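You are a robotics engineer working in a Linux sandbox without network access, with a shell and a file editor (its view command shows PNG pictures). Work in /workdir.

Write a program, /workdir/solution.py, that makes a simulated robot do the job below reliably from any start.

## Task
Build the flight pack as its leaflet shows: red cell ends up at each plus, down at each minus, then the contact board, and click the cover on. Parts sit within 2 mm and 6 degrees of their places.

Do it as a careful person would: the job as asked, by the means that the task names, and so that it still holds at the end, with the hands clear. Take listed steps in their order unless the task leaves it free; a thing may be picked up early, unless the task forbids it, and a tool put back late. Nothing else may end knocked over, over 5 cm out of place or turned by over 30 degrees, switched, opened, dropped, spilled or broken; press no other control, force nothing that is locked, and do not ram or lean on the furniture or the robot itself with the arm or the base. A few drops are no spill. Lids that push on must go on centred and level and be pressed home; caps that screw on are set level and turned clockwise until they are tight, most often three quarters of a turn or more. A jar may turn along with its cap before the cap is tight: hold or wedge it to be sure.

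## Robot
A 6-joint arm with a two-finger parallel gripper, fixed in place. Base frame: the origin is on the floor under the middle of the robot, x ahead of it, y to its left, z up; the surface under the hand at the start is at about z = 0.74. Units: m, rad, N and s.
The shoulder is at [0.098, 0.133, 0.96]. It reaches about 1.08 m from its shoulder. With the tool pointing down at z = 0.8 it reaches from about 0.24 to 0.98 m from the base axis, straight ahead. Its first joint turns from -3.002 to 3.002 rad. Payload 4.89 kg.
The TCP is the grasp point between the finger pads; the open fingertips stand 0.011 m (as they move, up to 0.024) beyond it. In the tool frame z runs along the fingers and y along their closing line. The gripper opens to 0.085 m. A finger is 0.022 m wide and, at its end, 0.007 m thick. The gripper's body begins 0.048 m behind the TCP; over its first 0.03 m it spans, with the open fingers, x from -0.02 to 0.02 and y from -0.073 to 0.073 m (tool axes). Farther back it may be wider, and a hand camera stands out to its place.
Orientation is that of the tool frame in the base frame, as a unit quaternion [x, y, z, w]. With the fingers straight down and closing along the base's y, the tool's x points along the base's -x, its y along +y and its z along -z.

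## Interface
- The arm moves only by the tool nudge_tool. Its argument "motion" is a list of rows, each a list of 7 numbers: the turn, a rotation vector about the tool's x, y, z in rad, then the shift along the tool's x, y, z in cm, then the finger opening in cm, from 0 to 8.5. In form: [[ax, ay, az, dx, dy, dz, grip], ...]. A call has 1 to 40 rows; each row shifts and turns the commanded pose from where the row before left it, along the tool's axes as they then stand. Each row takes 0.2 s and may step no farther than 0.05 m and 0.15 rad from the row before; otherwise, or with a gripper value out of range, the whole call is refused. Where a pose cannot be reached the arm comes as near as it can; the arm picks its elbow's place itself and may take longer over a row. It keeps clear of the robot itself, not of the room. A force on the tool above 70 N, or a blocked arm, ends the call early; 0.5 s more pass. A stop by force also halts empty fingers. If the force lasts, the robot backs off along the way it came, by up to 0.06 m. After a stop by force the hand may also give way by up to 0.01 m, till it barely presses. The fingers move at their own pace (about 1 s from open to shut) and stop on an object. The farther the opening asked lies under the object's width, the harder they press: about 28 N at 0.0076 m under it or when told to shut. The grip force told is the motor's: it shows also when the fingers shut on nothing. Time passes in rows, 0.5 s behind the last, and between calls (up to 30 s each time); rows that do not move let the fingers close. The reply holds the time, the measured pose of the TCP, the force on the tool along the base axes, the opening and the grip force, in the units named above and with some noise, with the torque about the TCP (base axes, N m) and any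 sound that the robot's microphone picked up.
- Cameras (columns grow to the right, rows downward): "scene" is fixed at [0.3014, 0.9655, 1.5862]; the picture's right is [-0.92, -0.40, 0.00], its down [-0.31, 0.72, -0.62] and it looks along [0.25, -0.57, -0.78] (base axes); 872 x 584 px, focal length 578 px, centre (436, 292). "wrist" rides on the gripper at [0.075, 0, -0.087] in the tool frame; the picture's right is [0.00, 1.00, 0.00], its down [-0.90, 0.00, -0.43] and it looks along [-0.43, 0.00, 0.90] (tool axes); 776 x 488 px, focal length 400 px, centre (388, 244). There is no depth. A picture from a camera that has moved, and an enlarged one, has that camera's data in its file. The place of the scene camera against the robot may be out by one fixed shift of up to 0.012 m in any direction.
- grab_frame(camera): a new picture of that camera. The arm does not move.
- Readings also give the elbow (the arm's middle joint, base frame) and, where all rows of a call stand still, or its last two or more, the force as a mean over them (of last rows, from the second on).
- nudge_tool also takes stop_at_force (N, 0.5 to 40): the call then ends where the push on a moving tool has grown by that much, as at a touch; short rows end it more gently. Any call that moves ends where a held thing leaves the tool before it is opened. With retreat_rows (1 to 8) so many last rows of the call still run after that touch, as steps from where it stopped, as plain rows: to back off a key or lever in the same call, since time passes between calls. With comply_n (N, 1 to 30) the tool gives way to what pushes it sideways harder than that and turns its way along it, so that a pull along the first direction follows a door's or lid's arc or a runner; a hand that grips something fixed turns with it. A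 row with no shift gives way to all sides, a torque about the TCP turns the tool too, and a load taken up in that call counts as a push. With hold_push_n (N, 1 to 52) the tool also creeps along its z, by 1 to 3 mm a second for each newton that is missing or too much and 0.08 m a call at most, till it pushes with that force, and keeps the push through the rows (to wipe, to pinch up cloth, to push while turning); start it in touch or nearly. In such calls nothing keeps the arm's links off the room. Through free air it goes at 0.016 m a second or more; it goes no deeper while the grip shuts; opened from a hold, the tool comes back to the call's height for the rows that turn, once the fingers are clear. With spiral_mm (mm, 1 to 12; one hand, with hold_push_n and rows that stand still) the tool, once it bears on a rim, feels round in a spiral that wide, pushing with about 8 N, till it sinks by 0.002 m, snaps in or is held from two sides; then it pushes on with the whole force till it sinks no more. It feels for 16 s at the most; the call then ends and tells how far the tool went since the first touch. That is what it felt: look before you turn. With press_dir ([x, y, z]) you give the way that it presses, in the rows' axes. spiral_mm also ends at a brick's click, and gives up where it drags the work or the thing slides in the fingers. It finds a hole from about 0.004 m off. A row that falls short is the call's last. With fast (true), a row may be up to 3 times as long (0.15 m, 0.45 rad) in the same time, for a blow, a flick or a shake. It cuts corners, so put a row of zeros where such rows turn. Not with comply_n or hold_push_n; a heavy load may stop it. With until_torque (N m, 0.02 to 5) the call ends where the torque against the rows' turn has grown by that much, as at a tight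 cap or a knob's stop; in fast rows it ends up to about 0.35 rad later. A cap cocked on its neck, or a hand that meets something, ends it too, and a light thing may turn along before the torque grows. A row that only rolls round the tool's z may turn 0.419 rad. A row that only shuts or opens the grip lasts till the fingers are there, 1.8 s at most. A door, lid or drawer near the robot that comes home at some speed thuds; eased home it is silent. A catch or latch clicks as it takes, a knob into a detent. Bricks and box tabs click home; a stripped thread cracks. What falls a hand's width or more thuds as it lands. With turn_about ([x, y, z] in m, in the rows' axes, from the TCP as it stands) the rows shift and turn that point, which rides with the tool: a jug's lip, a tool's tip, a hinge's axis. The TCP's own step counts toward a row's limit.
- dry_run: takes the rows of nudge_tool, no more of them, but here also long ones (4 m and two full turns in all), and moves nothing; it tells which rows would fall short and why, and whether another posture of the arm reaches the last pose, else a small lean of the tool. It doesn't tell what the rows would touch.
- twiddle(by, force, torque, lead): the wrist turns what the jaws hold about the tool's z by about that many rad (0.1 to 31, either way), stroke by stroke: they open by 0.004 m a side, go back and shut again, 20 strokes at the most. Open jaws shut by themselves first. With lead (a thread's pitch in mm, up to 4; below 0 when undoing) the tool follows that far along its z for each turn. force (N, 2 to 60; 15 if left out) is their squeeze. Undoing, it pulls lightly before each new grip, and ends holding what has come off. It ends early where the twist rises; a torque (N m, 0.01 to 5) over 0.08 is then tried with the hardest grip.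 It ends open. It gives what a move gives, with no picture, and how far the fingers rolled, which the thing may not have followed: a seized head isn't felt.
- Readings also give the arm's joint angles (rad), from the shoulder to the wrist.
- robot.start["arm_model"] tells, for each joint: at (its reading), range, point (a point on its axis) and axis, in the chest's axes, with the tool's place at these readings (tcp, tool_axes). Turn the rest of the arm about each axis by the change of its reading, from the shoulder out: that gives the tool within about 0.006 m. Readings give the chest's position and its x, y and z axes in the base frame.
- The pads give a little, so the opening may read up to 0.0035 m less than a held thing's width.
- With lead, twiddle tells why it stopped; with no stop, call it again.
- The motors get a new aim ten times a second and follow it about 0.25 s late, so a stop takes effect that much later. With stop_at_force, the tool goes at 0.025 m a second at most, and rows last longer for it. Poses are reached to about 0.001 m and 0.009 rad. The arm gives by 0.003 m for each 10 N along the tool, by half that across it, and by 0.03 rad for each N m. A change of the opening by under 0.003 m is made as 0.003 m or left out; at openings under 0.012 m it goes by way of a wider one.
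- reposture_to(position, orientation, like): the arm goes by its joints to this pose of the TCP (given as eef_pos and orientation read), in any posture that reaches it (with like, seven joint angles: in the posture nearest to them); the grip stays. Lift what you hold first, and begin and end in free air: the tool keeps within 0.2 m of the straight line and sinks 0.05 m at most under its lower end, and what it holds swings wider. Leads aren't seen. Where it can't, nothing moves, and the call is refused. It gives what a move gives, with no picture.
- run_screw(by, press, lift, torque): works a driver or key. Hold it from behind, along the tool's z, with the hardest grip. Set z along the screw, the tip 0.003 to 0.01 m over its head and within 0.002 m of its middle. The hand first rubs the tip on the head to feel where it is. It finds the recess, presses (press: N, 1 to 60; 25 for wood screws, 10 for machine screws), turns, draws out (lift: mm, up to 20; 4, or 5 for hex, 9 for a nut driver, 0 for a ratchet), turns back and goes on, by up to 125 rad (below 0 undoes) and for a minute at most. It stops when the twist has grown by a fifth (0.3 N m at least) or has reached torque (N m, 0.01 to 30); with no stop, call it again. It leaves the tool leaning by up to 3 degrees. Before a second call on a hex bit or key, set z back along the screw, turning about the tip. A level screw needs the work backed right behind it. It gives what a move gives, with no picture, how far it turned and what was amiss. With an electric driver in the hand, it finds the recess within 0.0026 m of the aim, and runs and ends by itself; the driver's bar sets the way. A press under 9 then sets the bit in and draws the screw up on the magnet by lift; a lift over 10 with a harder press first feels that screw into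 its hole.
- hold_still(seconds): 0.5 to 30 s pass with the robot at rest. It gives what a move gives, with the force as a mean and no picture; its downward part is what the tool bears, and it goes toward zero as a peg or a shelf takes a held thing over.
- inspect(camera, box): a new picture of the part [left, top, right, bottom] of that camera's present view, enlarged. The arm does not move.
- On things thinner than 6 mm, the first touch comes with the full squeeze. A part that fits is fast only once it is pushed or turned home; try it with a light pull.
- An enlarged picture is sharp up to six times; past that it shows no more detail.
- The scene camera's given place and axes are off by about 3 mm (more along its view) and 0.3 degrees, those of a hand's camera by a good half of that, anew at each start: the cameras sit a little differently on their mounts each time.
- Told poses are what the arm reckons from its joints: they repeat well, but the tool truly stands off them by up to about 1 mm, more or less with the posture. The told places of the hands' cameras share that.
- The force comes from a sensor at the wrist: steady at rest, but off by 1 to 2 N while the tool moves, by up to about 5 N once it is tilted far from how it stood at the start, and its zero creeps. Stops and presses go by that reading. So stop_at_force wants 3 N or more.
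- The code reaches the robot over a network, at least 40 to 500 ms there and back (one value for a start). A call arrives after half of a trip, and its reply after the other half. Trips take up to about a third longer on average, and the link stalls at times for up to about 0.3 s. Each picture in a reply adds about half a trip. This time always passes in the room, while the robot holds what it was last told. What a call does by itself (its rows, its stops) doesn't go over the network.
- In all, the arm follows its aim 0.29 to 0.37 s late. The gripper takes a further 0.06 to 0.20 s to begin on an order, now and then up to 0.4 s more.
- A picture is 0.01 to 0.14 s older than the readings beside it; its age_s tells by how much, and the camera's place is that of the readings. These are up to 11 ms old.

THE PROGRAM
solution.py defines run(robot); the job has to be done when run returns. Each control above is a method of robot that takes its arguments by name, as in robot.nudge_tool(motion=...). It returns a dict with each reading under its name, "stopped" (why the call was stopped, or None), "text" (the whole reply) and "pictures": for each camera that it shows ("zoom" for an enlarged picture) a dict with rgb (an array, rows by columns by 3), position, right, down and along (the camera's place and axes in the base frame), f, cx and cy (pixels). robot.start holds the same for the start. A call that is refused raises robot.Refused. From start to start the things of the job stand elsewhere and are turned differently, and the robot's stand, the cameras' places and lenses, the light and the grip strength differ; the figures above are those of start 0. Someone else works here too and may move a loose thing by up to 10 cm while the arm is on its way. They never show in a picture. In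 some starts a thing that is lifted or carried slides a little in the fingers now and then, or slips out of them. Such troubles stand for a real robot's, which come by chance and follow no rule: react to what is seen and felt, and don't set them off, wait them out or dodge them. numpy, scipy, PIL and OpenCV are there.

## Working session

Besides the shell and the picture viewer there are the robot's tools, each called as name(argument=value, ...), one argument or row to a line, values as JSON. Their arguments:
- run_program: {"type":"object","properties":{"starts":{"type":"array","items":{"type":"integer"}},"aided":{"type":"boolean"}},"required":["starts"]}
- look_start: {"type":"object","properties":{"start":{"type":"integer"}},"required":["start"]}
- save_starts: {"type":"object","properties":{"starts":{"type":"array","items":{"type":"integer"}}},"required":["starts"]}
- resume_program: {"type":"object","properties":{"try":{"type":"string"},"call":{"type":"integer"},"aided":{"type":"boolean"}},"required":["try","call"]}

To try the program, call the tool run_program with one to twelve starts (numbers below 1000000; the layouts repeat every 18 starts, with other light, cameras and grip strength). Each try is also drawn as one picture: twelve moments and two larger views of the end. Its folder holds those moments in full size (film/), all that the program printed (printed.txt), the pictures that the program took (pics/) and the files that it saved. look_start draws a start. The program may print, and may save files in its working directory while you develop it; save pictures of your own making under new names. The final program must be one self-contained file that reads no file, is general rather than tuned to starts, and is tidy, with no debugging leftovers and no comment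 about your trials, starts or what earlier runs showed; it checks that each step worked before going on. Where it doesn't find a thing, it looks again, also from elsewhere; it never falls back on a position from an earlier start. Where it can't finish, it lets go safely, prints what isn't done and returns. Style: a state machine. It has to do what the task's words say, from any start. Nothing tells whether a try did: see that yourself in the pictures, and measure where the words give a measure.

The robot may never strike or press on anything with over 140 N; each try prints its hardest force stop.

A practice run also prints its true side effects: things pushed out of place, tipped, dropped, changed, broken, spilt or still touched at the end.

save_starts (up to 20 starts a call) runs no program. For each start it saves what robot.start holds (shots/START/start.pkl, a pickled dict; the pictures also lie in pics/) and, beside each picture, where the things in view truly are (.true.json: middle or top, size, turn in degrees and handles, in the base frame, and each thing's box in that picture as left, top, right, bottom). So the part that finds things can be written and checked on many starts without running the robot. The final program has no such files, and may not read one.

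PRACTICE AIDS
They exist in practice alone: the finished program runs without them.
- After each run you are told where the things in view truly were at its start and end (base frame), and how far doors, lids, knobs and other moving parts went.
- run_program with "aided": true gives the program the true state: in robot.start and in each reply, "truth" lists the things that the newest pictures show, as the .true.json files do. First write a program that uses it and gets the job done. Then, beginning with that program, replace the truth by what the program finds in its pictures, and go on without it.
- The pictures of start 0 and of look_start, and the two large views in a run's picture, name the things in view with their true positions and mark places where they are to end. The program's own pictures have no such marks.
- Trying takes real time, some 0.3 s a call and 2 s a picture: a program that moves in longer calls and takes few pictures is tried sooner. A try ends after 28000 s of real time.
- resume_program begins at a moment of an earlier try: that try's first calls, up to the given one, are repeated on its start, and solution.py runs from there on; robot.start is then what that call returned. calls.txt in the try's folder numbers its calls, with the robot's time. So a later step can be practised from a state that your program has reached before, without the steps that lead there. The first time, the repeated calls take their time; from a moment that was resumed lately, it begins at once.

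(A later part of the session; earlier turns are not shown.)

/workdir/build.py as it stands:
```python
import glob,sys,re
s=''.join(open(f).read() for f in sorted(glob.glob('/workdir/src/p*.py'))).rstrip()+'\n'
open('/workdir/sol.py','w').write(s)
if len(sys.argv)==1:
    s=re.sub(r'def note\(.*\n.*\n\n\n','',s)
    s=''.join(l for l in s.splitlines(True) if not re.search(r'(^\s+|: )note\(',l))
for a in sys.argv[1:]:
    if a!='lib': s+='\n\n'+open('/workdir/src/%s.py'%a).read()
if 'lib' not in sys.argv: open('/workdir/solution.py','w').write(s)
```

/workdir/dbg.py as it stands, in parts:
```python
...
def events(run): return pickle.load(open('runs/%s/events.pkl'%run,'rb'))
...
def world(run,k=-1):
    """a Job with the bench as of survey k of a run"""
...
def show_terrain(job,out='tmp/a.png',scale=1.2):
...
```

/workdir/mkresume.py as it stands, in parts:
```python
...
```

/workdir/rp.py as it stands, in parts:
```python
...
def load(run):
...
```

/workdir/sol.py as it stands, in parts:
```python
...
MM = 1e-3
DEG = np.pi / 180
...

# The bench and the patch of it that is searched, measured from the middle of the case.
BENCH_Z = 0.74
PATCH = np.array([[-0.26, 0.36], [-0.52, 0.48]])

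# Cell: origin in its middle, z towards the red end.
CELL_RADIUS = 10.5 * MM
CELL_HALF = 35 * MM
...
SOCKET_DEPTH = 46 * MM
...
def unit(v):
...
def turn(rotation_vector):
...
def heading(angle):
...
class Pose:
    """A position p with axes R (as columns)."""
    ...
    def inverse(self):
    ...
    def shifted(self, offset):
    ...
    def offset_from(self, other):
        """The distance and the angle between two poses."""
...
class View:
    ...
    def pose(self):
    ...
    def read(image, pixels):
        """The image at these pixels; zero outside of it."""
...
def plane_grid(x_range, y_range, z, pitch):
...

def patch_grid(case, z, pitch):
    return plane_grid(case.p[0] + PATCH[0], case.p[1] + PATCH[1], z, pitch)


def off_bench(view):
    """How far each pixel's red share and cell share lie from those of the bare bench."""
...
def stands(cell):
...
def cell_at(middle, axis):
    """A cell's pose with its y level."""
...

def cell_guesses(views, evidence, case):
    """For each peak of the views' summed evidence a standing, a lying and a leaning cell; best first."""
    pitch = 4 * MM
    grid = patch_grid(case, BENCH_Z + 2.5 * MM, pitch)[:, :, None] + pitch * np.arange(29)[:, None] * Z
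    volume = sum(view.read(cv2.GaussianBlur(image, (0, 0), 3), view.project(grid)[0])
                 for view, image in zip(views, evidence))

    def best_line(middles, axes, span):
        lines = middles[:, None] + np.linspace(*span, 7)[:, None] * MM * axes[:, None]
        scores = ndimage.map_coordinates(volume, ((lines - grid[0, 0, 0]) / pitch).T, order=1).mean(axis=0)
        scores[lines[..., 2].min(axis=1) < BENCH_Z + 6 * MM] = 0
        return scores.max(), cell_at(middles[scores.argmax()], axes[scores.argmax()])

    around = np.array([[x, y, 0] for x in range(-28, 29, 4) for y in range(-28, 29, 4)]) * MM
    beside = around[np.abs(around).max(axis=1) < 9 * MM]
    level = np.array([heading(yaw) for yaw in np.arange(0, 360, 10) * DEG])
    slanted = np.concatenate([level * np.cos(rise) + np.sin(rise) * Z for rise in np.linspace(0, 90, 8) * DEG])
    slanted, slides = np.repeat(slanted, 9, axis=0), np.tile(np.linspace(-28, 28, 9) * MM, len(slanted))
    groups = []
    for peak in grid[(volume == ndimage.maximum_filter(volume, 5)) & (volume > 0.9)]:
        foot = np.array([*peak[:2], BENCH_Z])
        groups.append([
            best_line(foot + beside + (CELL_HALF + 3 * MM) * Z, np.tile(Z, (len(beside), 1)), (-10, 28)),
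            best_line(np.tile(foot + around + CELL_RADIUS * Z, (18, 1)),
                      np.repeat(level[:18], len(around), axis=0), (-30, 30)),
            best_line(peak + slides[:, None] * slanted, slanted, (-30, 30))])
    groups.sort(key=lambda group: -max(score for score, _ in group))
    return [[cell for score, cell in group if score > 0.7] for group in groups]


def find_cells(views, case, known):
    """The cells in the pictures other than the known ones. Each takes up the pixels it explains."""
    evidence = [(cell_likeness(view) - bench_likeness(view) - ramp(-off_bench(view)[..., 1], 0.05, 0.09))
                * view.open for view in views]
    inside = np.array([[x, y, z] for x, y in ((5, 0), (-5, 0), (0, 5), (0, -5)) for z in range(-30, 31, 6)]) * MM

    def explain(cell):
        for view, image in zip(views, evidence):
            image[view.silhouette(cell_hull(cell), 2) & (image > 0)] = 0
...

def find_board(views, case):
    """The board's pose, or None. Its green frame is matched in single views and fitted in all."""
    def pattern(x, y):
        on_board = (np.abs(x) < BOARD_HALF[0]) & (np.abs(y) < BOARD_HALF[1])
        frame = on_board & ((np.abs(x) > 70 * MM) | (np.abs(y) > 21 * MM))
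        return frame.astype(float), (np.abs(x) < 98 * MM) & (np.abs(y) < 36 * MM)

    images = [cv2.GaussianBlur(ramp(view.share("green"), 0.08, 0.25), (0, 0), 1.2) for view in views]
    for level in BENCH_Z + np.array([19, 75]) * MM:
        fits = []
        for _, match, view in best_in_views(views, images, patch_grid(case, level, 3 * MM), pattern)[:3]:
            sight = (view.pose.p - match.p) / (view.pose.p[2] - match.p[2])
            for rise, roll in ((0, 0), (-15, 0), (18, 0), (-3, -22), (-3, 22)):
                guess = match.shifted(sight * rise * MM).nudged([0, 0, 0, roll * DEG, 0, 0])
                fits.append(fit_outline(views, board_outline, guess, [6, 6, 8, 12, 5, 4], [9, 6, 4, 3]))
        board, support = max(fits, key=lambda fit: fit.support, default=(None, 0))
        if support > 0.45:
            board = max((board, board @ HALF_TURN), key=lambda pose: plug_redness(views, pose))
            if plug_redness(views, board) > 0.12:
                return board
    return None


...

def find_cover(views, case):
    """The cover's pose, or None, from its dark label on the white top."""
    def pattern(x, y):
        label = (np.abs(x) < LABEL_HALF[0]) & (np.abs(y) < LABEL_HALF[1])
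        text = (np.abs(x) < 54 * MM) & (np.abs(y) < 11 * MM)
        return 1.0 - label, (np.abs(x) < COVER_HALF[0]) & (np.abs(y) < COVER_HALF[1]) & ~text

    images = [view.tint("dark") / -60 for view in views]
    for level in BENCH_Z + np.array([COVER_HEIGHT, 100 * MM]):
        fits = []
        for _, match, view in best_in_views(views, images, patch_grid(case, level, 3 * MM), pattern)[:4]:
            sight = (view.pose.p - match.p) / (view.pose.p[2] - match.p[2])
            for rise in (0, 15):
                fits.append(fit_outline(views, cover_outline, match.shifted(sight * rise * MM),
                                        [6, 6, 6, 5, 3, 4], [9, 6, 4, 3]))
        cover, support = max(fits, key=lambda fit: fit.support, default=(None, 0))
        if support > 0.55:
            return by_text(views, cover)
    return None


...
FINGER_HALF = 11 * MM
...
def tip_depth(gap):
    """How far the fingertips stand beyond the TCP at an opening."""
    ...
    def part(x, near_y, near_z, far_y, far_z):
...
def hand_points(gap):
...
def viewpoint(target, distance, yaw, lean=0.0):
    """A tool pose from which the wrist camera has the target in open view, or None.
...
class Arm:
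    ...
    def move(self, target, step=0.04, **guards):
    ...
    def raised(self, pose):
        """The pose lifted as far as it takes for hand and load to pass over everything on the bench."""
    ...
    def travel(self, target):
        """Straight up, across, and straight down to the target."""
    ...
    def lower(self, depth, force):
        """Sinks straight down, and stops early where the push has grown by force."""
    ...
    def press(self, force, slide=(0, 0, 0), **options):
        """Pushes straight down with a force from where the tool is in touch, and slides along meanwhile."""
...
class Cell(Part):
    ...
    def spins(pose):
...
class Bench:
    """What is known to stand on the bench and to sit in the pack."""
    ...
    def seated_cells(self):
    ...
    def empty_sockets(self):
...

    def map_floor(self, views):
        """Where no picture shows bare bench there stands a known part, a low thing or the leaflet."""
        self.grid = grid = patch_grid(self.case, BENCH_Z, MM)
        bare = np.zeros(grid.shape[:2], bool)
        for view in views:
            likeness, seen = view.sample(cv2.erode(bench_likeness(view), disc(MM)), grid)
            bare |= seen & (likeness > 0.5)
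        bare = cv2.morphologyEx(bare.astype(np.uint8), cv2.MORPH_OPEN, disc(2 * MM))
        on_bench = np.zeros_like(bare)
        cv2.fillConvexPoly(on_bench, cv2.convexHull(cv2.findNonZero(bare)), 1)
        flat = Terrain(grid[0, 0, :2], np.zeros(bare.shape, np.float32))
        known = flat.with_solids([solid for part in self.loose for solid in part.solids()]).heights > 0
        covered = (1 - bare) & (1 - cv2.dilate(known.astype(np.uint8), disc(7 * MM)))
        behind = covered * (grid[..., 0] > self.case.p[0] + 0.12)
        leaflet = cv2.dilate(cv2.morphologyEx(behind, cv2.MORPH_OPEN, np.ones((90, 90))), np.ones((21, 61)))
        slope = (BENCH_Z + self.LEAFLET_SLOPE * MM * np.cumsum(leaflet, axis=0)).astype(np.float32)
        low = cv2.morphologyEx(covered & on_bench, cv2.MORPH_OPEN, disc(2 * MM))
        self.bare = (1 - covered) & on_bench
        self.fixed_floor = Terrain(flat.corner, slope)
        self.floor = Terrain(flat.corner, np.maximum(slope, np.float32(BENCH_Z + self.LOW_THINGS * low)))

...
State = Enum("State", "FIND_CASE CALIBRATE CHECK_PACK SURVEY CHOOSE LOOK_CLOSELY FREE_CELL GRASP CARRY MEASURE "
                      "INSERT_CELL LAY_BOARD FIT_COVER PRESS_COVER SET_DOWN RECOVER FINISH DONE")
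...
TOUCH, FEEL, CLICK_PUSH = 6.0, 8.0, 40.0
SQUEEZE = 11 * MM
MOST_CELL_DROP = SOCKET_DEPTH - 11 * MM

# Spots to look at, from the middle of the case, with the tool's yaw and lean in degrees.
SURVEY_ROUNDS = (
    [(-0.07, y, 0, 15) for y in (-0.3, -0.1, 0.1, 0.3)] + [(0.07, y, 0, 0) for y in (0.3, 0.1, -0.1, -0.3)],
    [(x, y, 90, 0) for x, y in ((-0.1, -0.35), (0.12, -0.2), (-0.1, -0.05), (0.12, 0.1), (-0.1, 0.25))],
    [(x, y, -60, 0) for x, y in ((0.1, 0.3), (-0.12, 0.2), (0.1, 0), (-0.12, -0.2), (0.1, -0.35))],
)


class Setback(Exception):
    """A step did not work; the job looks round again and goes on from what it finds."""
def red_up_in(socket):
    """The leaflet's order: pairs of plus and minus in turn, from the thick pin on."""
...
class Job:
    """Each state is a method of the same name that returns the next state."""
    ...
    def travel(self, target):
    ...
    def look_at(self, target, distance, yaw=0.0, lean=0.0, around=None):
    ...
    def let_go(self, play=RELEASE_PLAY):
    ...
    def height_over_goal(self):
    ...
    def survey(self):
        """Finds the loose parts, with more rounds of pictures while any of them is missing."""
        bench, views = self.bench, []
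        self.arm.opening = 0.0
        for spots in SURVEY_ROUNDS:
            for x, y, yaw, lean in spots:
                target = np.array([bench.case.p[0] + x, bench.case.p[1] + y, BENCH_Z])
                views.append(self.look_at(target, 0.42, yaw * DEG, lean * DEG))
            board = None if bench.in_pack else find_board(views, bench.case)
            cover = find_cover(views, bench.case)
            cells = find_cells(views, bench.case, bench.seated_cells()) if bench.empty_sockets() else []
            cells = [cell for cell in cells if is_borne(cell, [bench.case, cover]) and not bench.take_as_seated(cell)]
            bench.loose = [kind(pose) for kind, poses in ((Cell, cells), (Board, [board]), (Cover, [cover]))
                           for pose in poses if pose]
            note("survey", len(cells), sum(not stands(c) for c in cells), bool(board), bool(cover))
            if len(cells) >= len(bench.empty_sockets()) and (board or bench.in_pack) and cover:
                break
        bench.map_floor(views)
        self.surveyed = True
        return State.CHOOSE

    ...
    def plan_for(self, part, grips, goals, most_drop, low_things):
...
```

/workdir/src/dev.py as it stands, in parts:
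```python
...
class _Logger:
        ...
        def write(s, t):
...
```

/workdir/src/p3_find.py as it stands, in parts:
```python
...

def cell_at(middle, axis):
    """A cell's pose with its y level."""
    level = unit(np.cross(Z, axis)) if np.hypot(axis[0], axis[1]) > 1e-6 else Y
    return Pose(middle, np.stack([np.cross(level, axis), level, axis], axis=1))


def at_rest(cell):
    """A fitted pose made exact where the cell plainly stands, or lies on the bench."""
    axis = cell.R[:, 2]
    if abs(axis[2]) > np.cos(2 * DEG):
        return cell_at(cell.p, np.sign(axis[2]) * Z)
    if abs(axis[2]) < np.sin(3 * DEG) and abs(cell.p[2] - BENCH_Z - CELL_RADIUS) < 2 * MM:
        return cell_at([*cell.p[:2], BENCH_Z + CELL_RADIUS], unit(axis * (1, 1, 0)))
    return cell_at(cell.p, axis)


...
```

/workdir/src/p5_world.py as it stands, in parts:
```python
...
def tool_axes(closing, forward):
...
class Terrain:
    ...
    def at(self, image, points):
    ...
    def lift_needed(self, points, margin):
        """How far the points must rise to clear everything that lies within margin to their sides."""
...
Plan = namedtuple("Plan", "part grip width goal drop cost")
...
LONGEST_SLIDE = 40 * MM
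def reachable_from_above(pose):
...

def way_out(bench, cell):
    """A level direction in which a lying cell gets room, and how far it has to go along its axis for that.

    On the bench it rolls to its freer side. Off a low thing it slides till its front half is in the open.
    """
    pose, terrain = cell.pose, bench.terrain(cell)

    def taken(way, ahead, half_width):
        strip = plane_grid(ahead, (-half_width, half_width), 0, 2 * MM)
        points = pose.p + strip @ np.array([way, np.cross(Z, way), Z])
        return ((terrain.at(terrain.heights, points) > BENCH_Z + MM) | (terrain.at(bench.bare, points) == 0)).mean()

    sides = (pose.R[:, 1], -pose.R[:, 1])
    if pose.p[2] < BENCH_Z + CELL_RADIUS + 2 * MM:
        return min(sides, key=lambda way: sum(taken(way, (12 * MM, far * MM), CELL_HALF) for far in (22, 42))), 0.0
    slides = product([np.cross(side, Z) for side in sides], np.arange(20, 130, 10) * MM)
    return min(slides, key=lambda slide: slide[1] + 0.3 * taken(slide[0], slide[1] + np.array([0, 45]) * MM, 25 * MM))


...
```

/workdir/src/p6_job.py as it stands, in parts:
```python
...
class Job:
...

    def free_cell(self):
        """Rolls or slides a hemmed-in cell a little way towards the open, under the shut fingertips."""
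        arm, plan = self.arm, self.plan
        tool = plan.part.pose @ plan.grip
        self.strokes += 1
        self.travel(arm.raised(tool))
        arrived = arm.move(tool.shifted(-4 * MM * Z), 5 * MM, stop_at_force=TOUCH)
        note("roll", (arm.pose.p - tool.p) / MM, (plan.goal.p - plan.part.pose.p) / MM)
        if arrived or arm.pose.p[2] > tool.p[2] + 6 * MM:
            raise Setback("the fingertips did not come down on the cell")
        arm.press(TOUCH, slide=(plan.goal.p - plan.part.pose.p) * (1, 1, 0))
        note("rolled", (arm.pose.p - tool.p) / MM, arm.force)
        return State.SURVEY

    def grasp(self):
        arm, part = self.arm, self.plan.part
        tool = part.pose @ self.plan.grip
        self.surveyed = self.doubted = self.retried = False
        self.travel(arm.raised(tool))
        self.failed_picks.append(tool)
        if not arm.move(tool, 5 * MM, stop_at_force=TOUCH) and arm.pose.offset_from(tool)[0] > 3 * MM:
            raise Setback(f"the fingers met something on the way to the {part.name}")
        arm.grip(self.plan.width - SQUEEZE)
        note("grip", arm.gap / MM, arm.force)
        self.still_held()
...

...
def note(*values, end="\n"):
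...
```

View /workdir/start0/pics/000_scene.png

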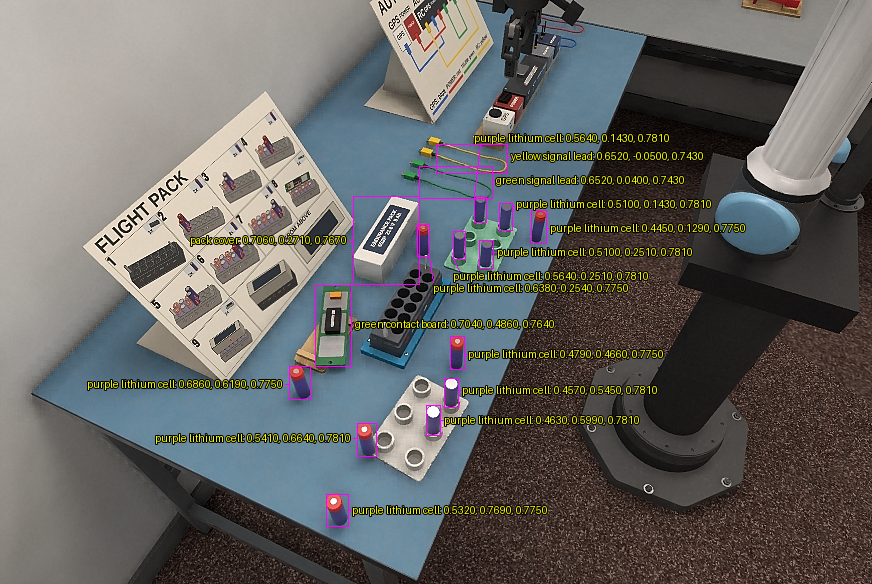

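```bash
cd /workdir && python3 - <<'E'
import re
def sub(f,a,b,n=1):
    s=open(f).read(); assert s.count(a)>=1,(f,a); 
    if n==1: assert s.count(a)==1,(f,a,s.count(a))
    open(f,'w').write(s.replace(a,b))
sub('src/p1_geometry.py','''# The bench and the patch of it that is searched, measured from the middle of the case.
BENCH_Z = 0.74
PATCH = np.array([[-0.26, 0.36], [-0.52, 0.48]])
''','''# The bench, and the patches of it that are searched: ranges of x and y from the middle of the case.
BENCH_Z = 0.74
NEAR_PATCH = np.array([[-0.26, 0.36], [-0.52, 0.48]])
WIDE_PATCH = np.array([[-0.26, 0.36], [-1.1, 0.48]])
''')
f='src/p3_find.py'
sub(f,'''def patch_grid(case, z, pitch):
    return plane_grid(case.p[0] + PATCH[0], case.p[1] + PATCH[1], z, pitch)


''','')
sub(f,'def cell_guesses(views, evidence, case):','def cell_guesses(views, evidence, patch):')
sub(f,'patch_grid(case, BENCH_Z + 2.5 * MM, pitch)','plane_grid(*patch, BENCH_Z + 2.5 * MM, pitch)')
sub(f,'def find_cells(views, case, known):','def find_cells(views, patch, known):')
sub(f,'cell_guesses(views, evidence, case)','cell_guesses(views, evidence, patch)')
sub(f,'def find_board(views, case):','def find_board(views, patch):')
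sub(f,'def find_cover(views, case):','def find_cover(views, patch):')
sub(f,'patch_grid(case, level, 3 * MM)','plane_grid(*patch, level, 3 * MM)',2)
f='src/p5_world.py'
sub(f,'def map_floor(self, views):','def map_floor(self, views, patch):')
sub(f,'patch_grid(self.case, BENCH_Z, MM)','plane_grid(*patch, BENCH_Z, MM)')
f='src/p6_job.py'
sub(f,'''# Spots to look at, from the middle of the case, with the tool's yaw and lean in degrees.
SURVEY_ROUNDS = (
    [(-0.07, y, 0, 15) for y in (-0.3, -0.1, 0.1, 0.3)] + [(0.07, y, 0, 0) for y in (0.3, 0.1, -0.1, -0.3)],
    [(x, y, 90, 0) for x, y in ((-0.1, -0.35), (0.12, -0.2), (-0.1, -0.05), (0.12, 0.1), (-0.1, 0.25))],
    [(x, y, -60, 0) for x, y in ((0.1, 0.3), (-0.12, 0.2), (0.1, 0), (-0.12, -0.2), (0.1, -0.35))],
)
''','''# Spots to look at, from the middle of the case, with the tool's yaw and lean in degrees.
FIRST_LOOKS = [(-0.07, y, 0, 15) for y in (-0.3, -0.1, 0.1, 0.3)] + [(0.07, y, 0, 0) for y in (0.3, 0.1, -0.1, -0.3)]
CROSS_LOOKS = [(x, y, 90, 0) for x, y in ((-0.1, -0.35), (0.12, -0.2), (-0.1, -0.05), (0.12, 0.1), (-0.1, 0.25))]
BACK_LOOKS = [(x, y, -60, 0) for x, y in ((0.1, 0.3), (-0.12, 0.2), (0.1, 0), (-0.12, -0.2), (0.1, -0.35))]
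FAR_LOOKS = [(0.07, y, 0, 0) for y in (-0.5, -0.7, -0.9)] + [(-0.1, y, 0, 15) for y in (-0.9, -0.7, -0.5)]
SURVEY_ROUNDS = ((FIRST_LOOKS, NEAR_PATCH), (CROSS_LOOKS, NEAR_PATCH), (BACK_LOOKS, NEAR_PATCH),
                 (FAR_LOOKS, WIDE_PATCH))
''')
sub(f,'''        for spots in SURVEY_ROUNDS:
            for x, y, yaw, lean in spots:
                target = np.array([bench.case.p[0] + x, bench.case.p[1] + y, BENCH_Z])
                views.append(self.look_at(target, 0.42, yaw * DEG, lean * DEG))
            board = None if bench.in_pack else find_board(views, bench.case)
            cover = find_cover(views, bench.case)
            cells = find_cells(views, bench.case, bench.seated_cells()) if bench.empty_sockets() else []
''','''        middle = bench.case.p[:2, None]
        for spots, patch in SURVEY_ROUNDS:
            for x, y, yaw, lean in spots:
                target = np.array([bench.case.p[0] + x, bench.case.p[1] + y, BENCH_Z])
                if viewpoint(target, SURVEY_DISTANCE, 0.0, lean * DEG):
                    views.append(self.look_at(target, SURVEY_DISTANCE, yaw * DEG, lean * DEG))
            board = None if bench.in_pack else find_board(views, middle + NEAR_PATCH)
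            cover = find_cover(views, middle + NEAR_PATCH)
            cells = find_cells(views, middle + patch, bench.seated_cells()) if bench.empty_sockets() else []
''')
sub(f,'bench.map_floor(views)','bench.map_floor(views, middle + patch)')
sub(f,'''MOST_CELL_DROP = SOCKET_DEPTH - 11 * MM
''','''MOST_CELL_DROP = SOCKET_DEPTH - 11 * MM
SURVEY_DISTANCE = 0.42
''')
E
python3 build.py lib; python3 - <<'E'
import sys; sys.path.insert(0,'/workdir')
from sol import *
for cx,cy in ((0.547,0.26),(0.6,0.41),(0.7,0.31),(0.7,0.41),(0.7,0.46),(0.65,0.46)):
    out=[]
    for spots,_ in SURVEY_ROUNDS:
        o=''
        for x,y,yaw,lean in spots:
            t=np.array([cx+x,cy+y,BENCH_Z])
            a=viewpoint(t,0.42,yaw*DEG,lean*DEG); b=viewpoint(t,0.42,0,lean*DEG)
            o+= 'Y' if a and b else 'a' if a else 'b' if b else '-'
        out.append(o)
    print(cx,cy,out)
E
```

```text
0.547 0.26 ['YYYYYYYY', 'YYYYY', 'YYYYY', 'YYYYYY']
0.6 0.41 ['YYYYYYYY', 'YYYYY', 'YYYYY', 'YYYYYY']
0.7 0.31 ['YYYYYYYY', 'YYYYY', 'YYYYY', 'YYYYYY']
0.7 0.41 ['YYYYYYYY', 'YYYYY', 'YYYYY', 'YYYYYY']
0.7 0.46 ['YYYYYYYY', 'YYYYY', 'YYYYY', 'YYYYYY']
0.65 0.46 ['YYYYYYYY', 'YYYYY', 'YYYYY', 'YYYYYY']
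```

```bash
cd /workdir && python3 mkresume.py 026_start116 3
```

```text
resume at call 212 nudge_tool
```

resume_program(
  try="026_start116",
  call=234,
  aided=true,
)

```text
start 116: the program ran to its end; ended at 1124 s after 217 calls; force stops 0; side effects: none; picture: runs/028_start116/film.png
truly, at the start (base frame, m): purple lithium cell middle [0.432, 0.607, 0.775], turned 43.0 degrees; purple lithium cell middle [0.379, 0.019, 0.775], turned -136.0 degrees; purple lithium cell middle [0.417, 0.447, 0.781], turned 15.0 degrees; purple lithium cell middle [0.43, 0.395, 0.781], turned 15.0 degrees; purple lithium cell middle [0.689, 0.509, 0.775], turned 140.0 degrees; purple lithium cell middle [0.586, 0.486, 0.775], turned 153.0 degrees; purple lithium cell middle [0.46, 0.101, 0.781], turned 0.0 degrees; purple lithium cell middle [0.514, 0.101, 0.781], turned 0.0 degrees; purple lithium cell middle [0.547, 0.381, 0.775], turned -31.0 degrees; purple lithium cell middle [0.573, 0.085, 0.775], turned -153.0 degrees; purple lithium cell middle [0.46, -0.007, 0.781], turned 0.0 degrees; purple lithium cell middle [0.514, -0.007, 0.781], turned 0.0 degrees; green contact board middle [0.651, 0.382, 0.764], turned 83.0 degrees; pack cover middle [0.65, 0.081, 0.767], turned -81.0 degrees; cell case middle [0.547, 0.26, 0.782], turned -90.0 degrees; green cell stand middle [0.487, 0.047, 0.752], turned -90.0 degrees
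truly, at the end (base frame, m): pack cover middle [0.547, 0.259, 0.807], turned -90.0 degrees; cell case middle [0.547, 0.259, 0.782], turned -90.0 degrees; contact board rest middle [0.677, 0.374, 0.748], turned -93.0 degrees; green cell stand middle [0.487, 0.047, 0.752], turned -90.0 degrees; white cell stand middle [0.443, 0.454, 0.752], turned -75.0 degrees; flight pack leaflet middle [0.895, 0.265, 0.873], turned -79.0 degrees; green signal lead middle [0.604, -0.111, 0.743]; green signal plug middle [0.721, -0.09, 0.746], turned -86.0 degrees
   [213 nudge_tool] None | snap
The pack is built.
```

```bash
cd /workdir && cat runs/028_start116/notes.txt | cut -c1-230 | tail -32; python3 - <<'E'
from dbg import *
job,views=world('028_start116',1)
print([(p.name,np.round(p.pose.p,3)) for p in job.bench.loose])
show_terrain(job,scale=0.8)
E
```

```text
  close 0.771 [-0.81  -0.822 -0.139] <err [-0.  -0.9  1. ] tilt 180.0 180> grip 20.9 [-3.3  0.8  2.4]
<err [ 0.2 -0.6  0.7] tilt 91.1 90>   held 0.909 [-0.308  0.61   0.81 ] [-1.2 -0.2  0.1] set down 1.1 [-1.1  0.   2. ]
case [546.9 259.3] 9
#84 PLAN INSERT_CELL 8  [0.575 0.547 0.75 ] [-0.5    0.866  0.   ] 3.9 0.021 [ 0.354 -0.612 -0.707]
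  close 0.773 [1.9 1.8 0. ] <err [ 1.  -0.8 -0.5] tilt 90.0 90> grip 20.9 [ 1.4  1.5 -1. ]
<err [ 0.5  0.5 -0.6] tilt 0.3 1>   held 0.667 [ 0.652 -0.287  0.472] [ 0.022 -0.532 -0.175] hover [-0.  -0.7 50.1] lowered 17.9 18.5 [-2.   4.5  2. ]
case [547.  259.3] 10
#102 PLAN INSERT_CELL 10  [ 0.461 -0.007  0.782] [-0. -0. -1.] 0.0 0.0 [ 0.  0. -1.]
  close 0.75 [-0.535  0.016 -0.159] <err [ 0.  -0.4  0.7] tilt 180.0 180> grip 20.9 [0.2 0.7 0.8]
<err [-0.4  0.6 -0.1] tilt 179.9 180>   held 0.83 [-0.2  0.7  1. ] [-0.01  -0.014  0.002] hover [ 0.5  0.  50.3] lowered 1.4 1.0 [ 0.6  0.9 -0.3]
case [546.8 259.2] 11
survey 0 0 True True
survey 0 0 True True
survey 0 0 True True
survey 1 1 True True
#164 PLAN INSERT_CELL 11  [ 0.473 -0.291  0.75 ] [ 0.143 -0.99  -0.   ] 4.1 0.03 [ 0.082 -0.568 -0.819]
  close 0.844 [-0.557 -0.244  0.   ] <err [ 0.1  0.  -0.5] tilt 90.0 90> grip 20.9 [ 2.1  0.7 -1. ]
<err [0.4 0.1 0.2] tilt 178.5 180>   held 0.886 [-0.56   0.544 -0.259] [-0.4  1.5  0.2] hover [ 0.3 -0.1 50. ] lowered 31.2 31.2 [-3.6  2.6  1. ]
case [546.8 259.3] 12
#179 PLAN LAY_BOARD None  [0.651 0.382 0.76 ] [0.009 0.001 1.   ] 0.38 0.0 [-0.009 -0.001 -1.   ]
  close 0.946 [-0.1  0.2 -1.6] <err [-0.1 -0.2 -2.2] tilt 1.6 0> grip 50.0 [0.6 1.4 0.3]
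<err [ 0.3 -0.8 -1.8] tilt 1.7 2>   held 0.857 [-0.012 -0.124 -0.125] [-1.6 -0.1  0.2] hover [-0.3 -0.2 14.1] lowered -0.339 -3.0 [0.3 1.1 0.2]
contact board 0.922 [ 0.003 -0.048 -0.452] [ 1.4 -0.1 -0.2]
#194 PLAN FIT_COVER None  [0.65  0.081 0.795] [0.012 0.002 1.   ] 0.016 0.0 [-0.012 -0.002 -1.   ]
  close 0.981 [-0.2 -0.2 -1. ] <err [ 0.  -0.1  0.4] tilt 0.4 0> grip 58.0 [0.6 1.3 1.5]
<err [-0.2 -0.3  0.1] tilt 0.4 0>   held 0.965 [-0.067 -0.63   0.208] [-0.064  0.02  -0.054] hover [-0.2  0.1 46.9] lowered 2.2 -3.0 [0.9 0.9 1. ]
cover 0.957 [-0.1 -0.   1.7] [-0.129 -0.038 -0.116]

   [213 nudge_tool] None | snap
pressed -0.756 [-5.7  0.6 40.1] snap
cover 0.986 [-0.116  0.654  0.53 ] [ 0.079 -0.001 -0.074]
The pack is built.
survey 0 0 True True
survey 0 0 True True
survey 0 0 True True
survey 1 1 True True
[('cell', array([ 0.473, -0.291,  0.75 ])), ('contact board', array([0.651, 0.382, 0.76 ])), ('cover', array([0.65 , 0.081, 0.795]))]
```

View /workdir/tmp/a.png

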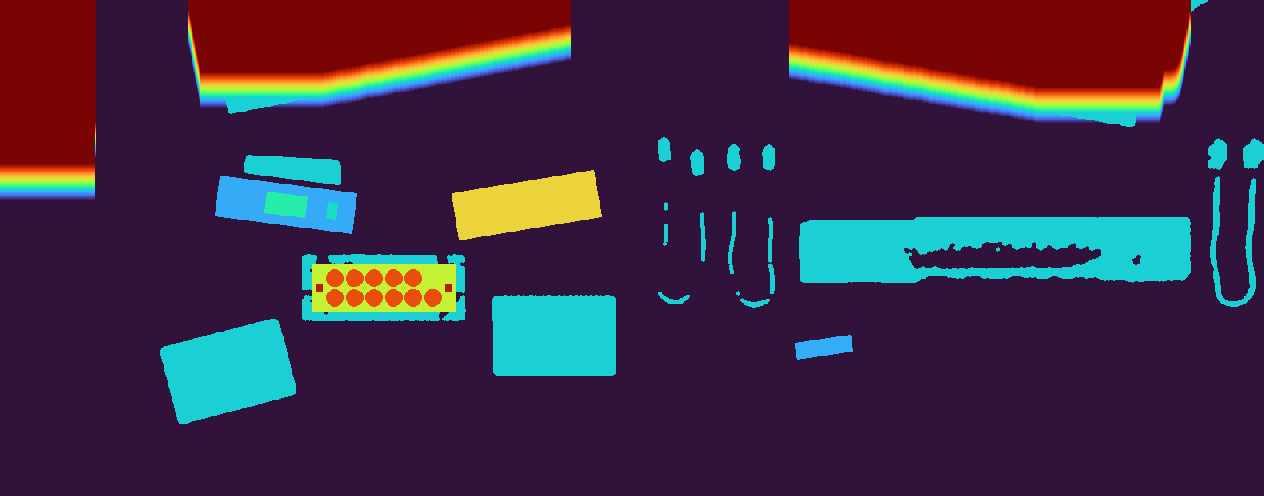

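```bash
cd /workdir && cat mkdrop.py; for d in runs/019_* runs/024_*; do echo $d $(grep -c "left the tool" $d/notes.txt) $(grep -c "^survey" $d/notes.txt); done; python3 - <<'E'
from dbg import *
for k in (3,6):
    job,views=world('026_start116',k)
    for p in job.bench.loose:
        if p.name=='cell' and not stands(p.pose): print(k,np.round(p.pose.p,4),np.round(p.pose.R[:,2],3))
E
```

```text
"""python3 mkdrop.py run first_socket|board|cover "{'Board':[.3],'Cover':[.5]}" : resume stub that drops parts at shares of the carry"""
import sys,pickle,subprocess,re,numpy as np
run=sys.argv[1]; e=[e for e in pickle.load(open('runs/%s/events.pkl'%run,'rb')) if e[0]=='survey'][0]
_,a,b,case,seated,inp,mount,sh,tu=e
what=sys.argv[2]; key={'board':'LAY_BOARD','cover':'FIT_COVER'}.get(what,'INSERT_CELL %s '%what)
call=int(re.search(r'#(\d+) PLAN '+key,open('runs/%s/notes.txt'%run).read()).group(1))-2
n=int(what) if what.isdigit() else 12
L=lambda x:'np.array(%r)'%np.asarray(x).tolist()
open('src/rs.py','w').write(f'''
def run(robot):
    robot.start = dict(robot.start, pictures=robot.grab_frame(camera="wrist")["pictures"])
    job = Job(robot); c = job.arm.camera
    job.arm.camera_offsets = [0] * 9
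    c.mount = Pose({L(mount[0])}, {L(mount[1])}); c.told_shift = {L(sh)}; c.told_turn = {L(tu)}
    job.bench = b = Bench(Pose({L(case[0])}, {L(case[1])})); b.measured = True; b.seated = {{s: red_up_in(s) for s in range({n})}}
    if {what=='cover'}: b.in_pack = [Board(b.case @ Board.in_pack)]
    job.find_case = lambda: State.SURVEY
    drops = {sys.argv[3]}
    carry = job.carry
    def dropping():
        todo = drops.get(type(job.plan.part).__name__)
        if not todo: return carry()
        arm = job.arm; share = todo.pop(0)
        path = list(between(arm.raised(arm.aim), arm.raised(job.plan.goal @ job.plan.grip), 0.002))
        arm.travel(arm.raised(path[int(share * (len(path) - 1))])); arm.grip(min(FULL_OPENING, arm.gap + 0.012))
        raise Setback('forced drop at %s' % share)
    job.carry = dropping
    {sys.argv[4] if len(sys.argv)>4 else ''}
    job.run()
''')
subprocess.run('python3 build.py rs dev',shell=True); print('resume at call',call)
runs/019_start101 0 1
runs/019_start102 0 2
runs/019_start103 2 4
runs/019_start104 0 1
runs/019_start105 0 2
runs/019_start106 0 1
runs/019_start107 0 1
runs/019_start108 2 3
runs/019_start109 0 2
runs/019_start110 0 1
runs/019_start111 3 6
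runs/019_start31 1 3
runs/024_start112 1 2
runs/024_start113 2 3
runs/024_start114 0 1
runs/024_start115 0 1
runs/024_start116 4 5
runs/024_start117 0 1
runs/024_start118 0 3
runs/024_start2001 0 1
runs/024_start2002 0 1
runs/024_start2003 2 4
runs/024_start2004 0 1
runs/024_start2005 0 1
survey 3 1 True True
3 [0.4592 0.4843 0.7564] [ 0.867  0.498 -0.011]
survey 3 1 True True
6 [0.4555 0.4094 0.7566] [ 0.077 -0.997  0.009]
```

```bash
cd /workdir && cat > mkstage.py <<'E'
"""python3 mkstage.py run 'stand name' x y axis_deg : resume stub that lays the last cell on a stand (stand coordinates)"""
import sys,pickle,subprocess,re,numpy as np
run=sys.argv[1]; e=[e for e in pickle.load(open('runs/%s/events.pkl'%run,'rb')) if e[0]=='survey'][0]
_,a,b,case,seated,inp,mount,sh,tu=e
log=pickle.load(open('runs/%s/log.pkl'%run,'rb'))
t=next(t for _,_,rep in log for t in rep.get('truth') or [] if t['name']==sys.argv[2]+' cell stand'); print(t)
call=int(re.search(r'#(\d+) PLAN INSERT_CELL 11 ',open('runs/%s/notes.txt'%run).read()).group(1))-2
L=lambda x:'np.array(%r)'%np.asarray(x).tolist()
yaw=[v for k,v in t.items() if 'turn' in k or 'yaw' in k][0]
open('src/rs.py','w').write(f'''
def run(robot):
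    robot.start = dict(robot.start, pictures=robot.grab_frame(camera="wrist")["pictures"])
    job = Job(robot); c = job.arm.camera
    job.arm.camera_offsets = [0] * 9
    c.mount = Pose({L(mount[0])}, {L(mount[1])}); c.told_shift = {L(sh)}; c.told_turn = {L(tu)}
    job.bench = b = Bench(Pose({L(case[0])}, {L(case[1])})); b.measured = True; b.seated = {{s: red_up_in(s) for s in range(11)}}
    job.find_case = lambda: State.SURVEY
    stand = Pose([{t['centre'][0]}, {t['centre'][1]}, 0], turn({yaw} * DEG * Z))
    choose, set_down = job.choose, job.set_down
    def staging():
        cell = next(p for p in b.loose if isinstance(p, Cell))
        grips = [(c + 12 * g.R[2, 2] ** 2, g) for c, g in [*cell.grips(1), *cell.grips(-1)] if abs(g.R[2, 2]) < 0.9]
        goals = [g for s in (1, -1) for g in Cell.spins(cell_at(stand.world([{sys.argv[3]}, {sys.argv[4]}, 0.775]), s * stand.R @ heading({sys.argv[5]} * DEG)))]
        job.plan = job.plan_for(cell, grips, goals, 0.01, True); job.purpose = State.SET_DOWN
        return State.LOOK_CLOSELY
    def dropping():
        job.arm.travel(job.arm.raised(job.plan.goal @ job.plan.grip)); job.arm.lower(job.height_over_goal(), TOUCH)
        job.let_go(12 * MM); job.choose, job.set_down = choose, set_down
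        raise Setback('staged')
    job.choose, job.set_down = staging, dropping
    job.lay_board = job.fit_cover = None
    cp = job.check_pack
    job.check_pack = lambda: (lambda s: s if b.empty_sockets() else State.FINISH)(cp())
    job.run()
''')
subprocess.run('python3 build.py rs dev',shell=True); print('resume at call',call)
E
python3 mkstage.py 019_start101 white -0.027 0.015 90
```

```text
{'name': 'white cell stand', 'centre': [0.551, 0.606, 0.752], 'size': [0.154, 0.1, 0.024], 'yaw': -90.0, 'tilt': 0, 'foot_top_z': [0.74, 0.764]}
resume at call 172
```

resume_program(
  try="019_start101",
  call=172,
  aided=true,
)

```text
start 101: the program ran to its end; ended at 2327 s after 745 calls; force stops 0; side effects: none; picture: runs/029_start101/film.png
truly, at the start (base frame, m): purple lithium cell middle [0.711, 0.701, 0.775], turned 133.0 degrees; purple lithium cell middle [0.539, 0.305, 0.775], turned 139.0 degrees; purple lithium cell middle [0.524, 0.606, 0.781], turned 0.0 degrees; purple lithium cell middle [0.524, 0.552, 0.781], turned 0.0 degrees; purple lithium cell middle [0.597, 0.729, 0.775], turned 37.0 degrees; purple lithium cell middle [0.699, 0.64, 0.775], turned 17.0 degrees; purple lithium cell middle [0.562, 0.238, 0.781], turned -1.0 degrees; purple lithium cell middle [0.616, 0.237, 0.781], turned -1.0 degrees; purple lithium cell middle [0.684, 0.549, 0.775], turned 173.0 degrees; purple lithium cell middle [0.726, 0.274, 0.775], turned -69.0 degrees; purple lithium cell middle [0.561, 0.13, 0.781], turned -1.0 degrees; purple lithium cell middle [0.615, 0.129, 0.781], turned -1.0 degrees; green contact board middle [0.778, 0.454, 0.758], turned 65.0 degrees; pack cover middle [0.793, 0.243, 0.767], turned -90.0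 degrees; green cell stand middle [0.589, 0.183, 0.752], turned -91.0 degrees; green signal lead middle [0.702, 0.04, 0.743]
truly, at the end (base frame, m): purple lithium cell middle [0.658, 0.373, 0.779], turned 158.0 degrees; purple lithium cell middle [0.659, 0.47, 0.779], turned 145.0 degrees; purple lithium cell middle [0.658, 0.397, 0.779], turned 0.0 degrees; purple lithium cell middle [0.659, 0.447, 0.779], turned 0.0 degrees; purple lithium cell middle [0.634, 0.373, 0.779], turned 36.0 degrees; purple lithium cell middle [0.659, 0.422, 0.779], turned 5.0 degrees; purple lithium cell middle [0.634, 0.398, 0.779], turned -2.0 degrees; purple lithium cell middle [0.634, 0.446, 0.779], turned -1.0 degrees; purple lithium cell middle [0.634, 0.471, 0.779], turned 172.0 degrees; purple lithium cell middle [0.634, 0.421, 0.779], turned -70.0 degrees; purple lithium cell middle [0.563, 0.632, 0.757], turned 93.0 degrees; purple lithium cell middle [0.634, 0.349, 0.779], turned -1.0 degrees; green contact board middle [0.778, 0.454, 0.758], turned 65.0 degrees; pack cover middle [0.793, 0.243, 0.767], turned -90.0 degrees; white cell stand middle [0.547, 0.606, 0.752], turned -89.0 degrees; contact board rest middle [0.75, 0.532, 0.748], turned -90.0 degrees
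SET_DOWN: staged
GRASP: the fingers met something on the way to the cell
GRASP: the fingers met something on the way to the cell
GRASP: the fingers met something on the way to the cell
GRASP: the fingers met something on the way to the cell
GRASP: the fingers met something on the way to the cell
GRASP: the fingers met something on the way to the cell
GRASP: the fingers met something on the way to the cell
GRASP: the fingers met something on the way to the cell
GRASP: the fingers met something on the way to the cell
GRASP: the fingers met something on the way to the cell
GRASP: the fingers met something on the way to the cell
GRASP: the fingers met something on the way to the cell
GRASP: the fingers met something on the way to the cell
GRASP: the fingers met something on the way to the cell
GRASP: the fingers met something on the way to the cell
GRASP: the fingers met something on the way to the cell
GRASP: the fingers met something on the way to the cell
GRASP: the fingers met something on the way to the cell
GRASP: the fingers met something on the way to the cell
GRASP: the fingers met something on the way to the cell
GRASP: the fingers met something on the way to the cell
GRASP: the fingers met something on the way to the cell
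GRASP: the fingers met something on the way to the cell
GRASP: the fingers met something on the way to the cell
Not done: 1 of the cells, the contact board, the cover.
```

```bash
cd /workdir && cat runs/029_start101/notes.txt | cut -c1-230 | head -50
```

```text
survey 1 0 True True
  close 0.75 [-0.4  1.4 -0.1] <err [-0.1 -0.8 -0.2] tilt 180.0 180> grip 20.8 [-1.2  1.5  1.6]
<err [-0.2 -0.8  0.1] tilt 90.8 90>   held 0.955 [ 0.129 -0.238 -0.767] [-0.768 -0.007 -0.075] SET_DOWN: staged
  socket 11 0.0 0.375
case [647.4 409.2] 11
survey 1 1 True True
#48 PLAN FREE_CELL 11  [0.561 0.632 0.757] [ 0.998  0.057 -0.04 ] -0.849 0.0 [-0.  0. -1.]
  close 0.641 [ 1.3  0.6 -1.3] roll [1.3 0.3 0.2] [38.6  1.7  1.3]
rolled [40.2  1.7 -0.1] [-2.3  0.3  5.2]
survey 1 1 True True
#71 PLAN FREE_CELL 11  [0.562 0.633 0.757] [ 0.998  0.051 -0.029] -0.848 0.0 [-0. -0. -1.]
  close 0.68 [ 2.   0.2 -1.4] roll [0.207 0.062 0.802] [38.   1.8  1.4]
rolled [37.8  1.6  0.4] [-2.4  0.7  6.2]
survey 1 1 True True
#94 PLAN FREE_CELL 11  [0.563 0.633 0.757] [ 0.999  0.037 -0.016] -0.847 0.0 [ 0. -0. -1.]
  close 0.609 [ 0.862  0.23  -0.257] roll [ 0.54  -0.723 -0.345] [39.1  1.3  0.3]
rolled [38.7  0.8 -0.7] [-2.6  0.   5.6]
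survey 1 1 True True
#117 PLAN FREE_CELL 11  [0.564 0.633 0.757] [ 0.999  0.046 -0.015] -0.847 0.0 [-0.  0. -1.]
  close 0.641 [ 1.6  0.8 -1.1] roll [ 0.778 -0.082 -0.396] [38.4  1.   1.1]
rolled [38.5 -0.1 -0.7] [-2.4 -0.5  5.6]
survey 1 1 True True
#140 PLAN FREE_CELL 11  [0.565 0.633 0.758] [ 0.998  0.034 -0.049] -0.846 0.0 [ 0.  0. -1.]
  close 0.734 [ 1.6  0.7 -2.4] roll [0.5 0.4 1.1] [38.3  0.6  2.4]
rolled [38.3  1.   1. ] [-2.3  0.2  5. ]
survey 1 1 True True
#163 PLAN FREE_CELL 11  [0.566 0.63  0.756] [ 0.999  0.045 -0.018] -0.847 0.0 [-0.  0. -1.]
  close 0.656 [1.6 0.4 0.3] roll [-0.259  0.327 -0.306] [38.4  1.5 -0.3]
rolled [36.9  1.7 -0.8] [-2.5  1.1  5.9]
survey 1 1 True True
#186 PLAN INSERT_CELL 11 False [0.566 0.631 0.757] [ 0.999  0.041 -0.005] 4.2 0.03 [ 0.569  0.023 -0.822]
  close 0.82 [ 1.4  0.5 -1.3] <err [-0.4 -0.6 -0.4] tilt 90.5 90> GRASP: the fingers met something on the way to the cell
case [647.3 408.2] 11
survey 1 1 True True
#210 PLAN INSERT_CELL 11 False [0.567 0.63  0.757] [ 0.999  0.051 -0.02 ] 4.6 0.025 [ 0.557  0.029 -0.83 ]
  close 0.75 [ 1.2  1.2 -0.3] <err [ 0.7 -0.5  0.4] tilt 90.0 90> GRASP: the fingers met something on the way to the cell
case [647.3 408.1] 11
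survey 1 1 True True
#234 PLAN INSERT_CELL 11 False [0.567 0.631 0.756] [ 0.999  0.037 -0.015] 6.6 0.03 [ 0.554  0.233 -0.8  ]
  close 0.742 [0.875 0.659 0.25 ] <err [ 0.6 -0.5  0.1] tilt 90.7 90> GRASP: the fingers met something on the way to the cell
case [646.9 408.1] 11
survey 1 1 True True
#258 PLAN INSERT_CELL 11 False [0.566 0.631 0.757] [ 0.999  0.04  -0.013] 7.1 0.025 [ 0.554  0.234 -0.799]
  close 0.82 [ 1.3  0.6 -0.8] <err [ 0.2 -0.8 -1.2] tilt 90.3 90> GRASP: the fingers met something on the way to the cell
case [647.1 407.9] 11
survey 1 1 True True
#282 PLAN INSERT_CELL 11 False [0.566 0.63  0.758] [ 0.998  0.043 -0.04 ] 6.6 0.03 [ 0.55  -0.189 -0.813]
  close 0.727 [ 1.1  0.8 -1.4] <err [ 0.8 -0.7 -0.7] tilt 90.4 90> GRASP: the fingers met something on the way to the cell
case [647.  408.1] 11
survey 1 1 True True
```

```bash
cd /workdir && python3 - <<'E'
def sub(f,a,b):
    s=open(f).read(); assert s.count(a)==1,(f,a,s.count(a))
    open(f,'w').write(s.replace(a,b))
f='src/p5_world.py'
s=open(f).read()
i=s.index('def way_out(')
s=s[:i]+'''def strokes_on(bench, cell):
    """Strokes of the fingertips that take a lying cell towards the open: each a cost, a start and a shift.

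    On the bench they roll it to its freer side. Off a low thing they push it by one of its ends.
    """
    pose, terrain = cell.pose, bench.terrain(cell)

    def taken(way, ahead, half_width):
        strip = plane_grid(ahead, (-half_width, half_width), 0, 2 * MM)
        points = pose.p + strip @ np.array([way, np.cross(Z, way), Z])
        return ((terrain.at(terrain.heights, points) > BENCH_Z + MM) | (terrain.at(bench.bare, points) == 0)).mean()

    sides = (pose.R[:, 1], -pose.R[:, 1])
    if lies_on_bench(pose):
        way = min(sides, key=lambda way: sum(taken(way, (12 * MM, far * MM), CELL_HALF) for far in (22, 42)))
        for behind in np.array([8, 4, 0, -3]) * MM:
            yield -behind / (8 * MM), pose.p + CELL_RADIUS * Z - behind * way, 2 * (behind + 8 * MM) * way
    elif pose.p[2] < BENCH_Z + CELL_RADIUS + 12 * MM:
        for way, slide in product(np.cross(sides, Z), np.arange(20, 130, 10) * MM):
            cost = slide / (30 * MM) + 10 * taken(way, slide + np.array([-10, 45]) * MM, 25 * MM)
            tips = pose.p + 4 * MM * Z - (CELL_HALF + FINGER_HALF + 4 * MM) * way
            yield cost, tips, (min(slide, LONGEST_SLIDE) + 4 * MM) * way


def plan_stroke(bench, cell, near):
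    """The cheapest clear stroke on a hemmed-in cell, or None. The goal tells how far the fingertips travel."""
    tall_things = bench.terrain(cell, low_things=False)
    plans = []
    for (cost, tips, shift), slant, side in product(strokes_on(bench, cell), np.arange(-30, 31, 15) * DEG, (1, -1)):
        forward = turn(slant * unit(shift)) @ -Z
        tool = Pose(tips - tip_depth(0.0) * forward, tool_axes(side * np.cross(forward, unit(shift)), forward))
        hand = np.concatenate([tool.shifted(share * shift).world(hand_points(0.0)) for share in (0, 0.5, 1)])
        if tall_things.lift_needed(hand, 2 * MM) < 4 * MM and reachable_from_above(tool):
            plans.append(Plan(cell, cell.pose.inverse() @ tool, 0.0, cell.pose.shifted(shift), 0.0,
                              cost + 2 * abs(slant) + 0.1 * tool.offset_from(near)[1]))
    return min(plans, key=lambda plan: plan.cost, default=None)


'''
open(f,'w').write(s)
f='src/p3_find.py'
sub(f,'''def cell_at(middle, axis):''','''def lies_on_bench(cell):
    return abs(cell.p[2] - BENCH_Z - CELL_RADIUS) < 2 * MM


def cell_at(middle, axis):''')
sub(f,'and abs(cell.p[2] - BENCH_Z - CELL_RADIUS) < 2 * MM:','and lies_on_bench(cell):')
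f='src/p6_job.py'
s=open(f).read()
i=s.index('    def free_cell(self):'); j=s.index('    def grasp(self):')
s=s[:i]+'''    def free_cell(self):
        """Rolls or pushes a hemmed-in cell a little way towards the open, with the shut fingertips."""
        arm, plan = self.arm, self.plan
        tool, shift = plan.part.pose @ plan.grip, (plan.goal.p - plan.part.pose.p) * (1, 1, 0)
        rolling = lies_on_bench(plan.part.pose)
        self.strokes += 1
        self.travel(arm.raised(tool))
        touched = not arm.move(tool.shifted(-4 * MM * rolling * Z), 5 * MM, stop_at_force=TOUCH)
        note("stroke", touched, (arm.pose.p - tool.p) / MM, shift / MM)
        if arm.pose.p[2] > tool.p[2] + 6 * MM or (rolling and not touched):
            raise Setback("the fingertips did not get to the cell")
        if rolling:
            arm.press(TOUCH, slide=shift)
        else:
            arm.move(arm.aim.shifted(MM * touched * Z))
            arm.move(arm.aim.shifted(shift), 5 * MM, stop_at_force=TOUCH)
        note("stroked", (arm.pose.p - tool.p) / MM, arm.force)
        return State.SURVEY

'''+s[j:]
open(f,'w').write(s)
E
python3 mkstage.py 019_start101 white -0.027 0.015 90; sed -i 's/^    job.run()$/    globals()["MOST_SETBACKS"] = 5\n    job.run()/' mkstage.py;  python3 mkstage.py 019_start101 white -0.027 0.005 90; tail -5 src/rs.py
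```

```text
{'name': 'white cell stand', 'centre': [0.551, 0.606, 0.752], 'size': [0.154, 0.1, 0.024], 'yaw': -90.0, 'tilt': 0, 'foot_top_z': [0.74, 0.764]}
resume at call 172
{'name': 'white cell stand', 'centre': [0.551, 0.606, 0.752], 'size': [0.154, 0.1, 0.024], 'yaw': -90.0, 'tilt': 0, 'foot_top_z': [0.74, 0.764]}
resume at call 172
    job.lay_board = job.fit_cover = None
    cp = job.check_pack
    job.check_pack = lambda: (lambda s: s if b.empty_sockets() else State.FINISH)(cp())
    globals()["MOST_SETBACKS"] = 5
    job.run()
```

resume_program(
  try="019_start101",
  call=172,
  aided=true,
)

```text
start 101: the program ran to its end; ended at 577 s after 97 calls; force stops 0; side effects: none; picture: runs/030_start101/film.png
truly, at the start (base frame, m): purple lithium cell middle [0.711, 0.701, 0.775], turned 133.0 degrees; purple lithium cell middle [0.539, 0.305, 0.775], turned 139.0 degrees; purple lithium cell middle [0.524, 0.606, 0.781], turned 0.0 degrees; purple lithium cell middle [0.524, 0.552, 0.781], turned 0.0 degrees; purple lithium cell middle [0.597, 0.729, 0.775], turned 37.0 degrees; purple lithium cell middle [0.699, 0.64, 0.775], turned 17.0 degrees; purple lithium cell middle [0.562, 0.238, 0.781], turned -1.0 degrees; purple lithium cell middle [0.616, 0.237, 0.781], turned -1.0 degrees; purple lithium cell middle [0.684, 0.549, 0.775], turned 173.0 degrees; purple lithium cell middle [0.726, 0.274, 0.775], turned -69.0 degrees; purple lithium cell middle [0.561, 0.13, 0.781], turned -1.0 degrees; purple lithium cell middle [0.615, 0.129, 0.781], turned -1.0 degrees; green contact board middle [0.778, 0.454, 0.758], turned 65.0 degrees; pack cover middle [0.793, 0.243, 0.767], turned -90.0 degrees; green cell stand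 middle [0.589, 0.183, 0.752], turned -91.0 degrees; green signal lead middle [0.702, 0.04, 0.743]
truly, at the end (base frame, m): purple lithium cell middle [0.658, 0.373, 0.779], turned 158.0 degrees; purple lithium cell middle [0.659, 0.47, 0.779], turned 145.0 degrees; purple lithium cell middle [0.658, 0.397, 0.779], turned 0.0 degrees; purple lithium cell middle [0.659, 0.447, 0.779], turned -1.0 degrees; purple lithium cell middle [0.634, 0.373, 0.779], turned 35.0 degrees; purple lithium cell middle [0.659, 0.422, 0.779], turned 5.0 degrees; purple lithium cell middle [0.634, 0.398, 0.779], turned -2.0 degrees; purple lithium cell middle [0.634, 0.446, 0.779], turned -1.0 degrees; purple lithium cell middle [0.635, 0.471, 0.779], turned 172.0 degrees; purple lithium cell middle [0.634, 0.421, 0.779], turned -70.0 degrees; purple lithium cell middle [0.658, 0.348, 0.779], turned -75.0 degrees; purple lithium cell middle [0.634, 0.349, 0.779], turned -1.0 degrees; green contact board middle [0.778, 0.454, 0.758], turned 65.0 degrees; pack cover middle [0.793, 0.243, 0.767], turned -90.0 degrees; cell case middle [0.646, 0.409, 0.782], turned -90.0 degrees; contact board rest middle [0.75, 0.532, 0.748], turned -90.0 degrees
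SET_DOWN: staged
SPIRAL 43.7 None
INSERT_CELL: the cell did not go into its place
Not done: the contact board, the cover.
```

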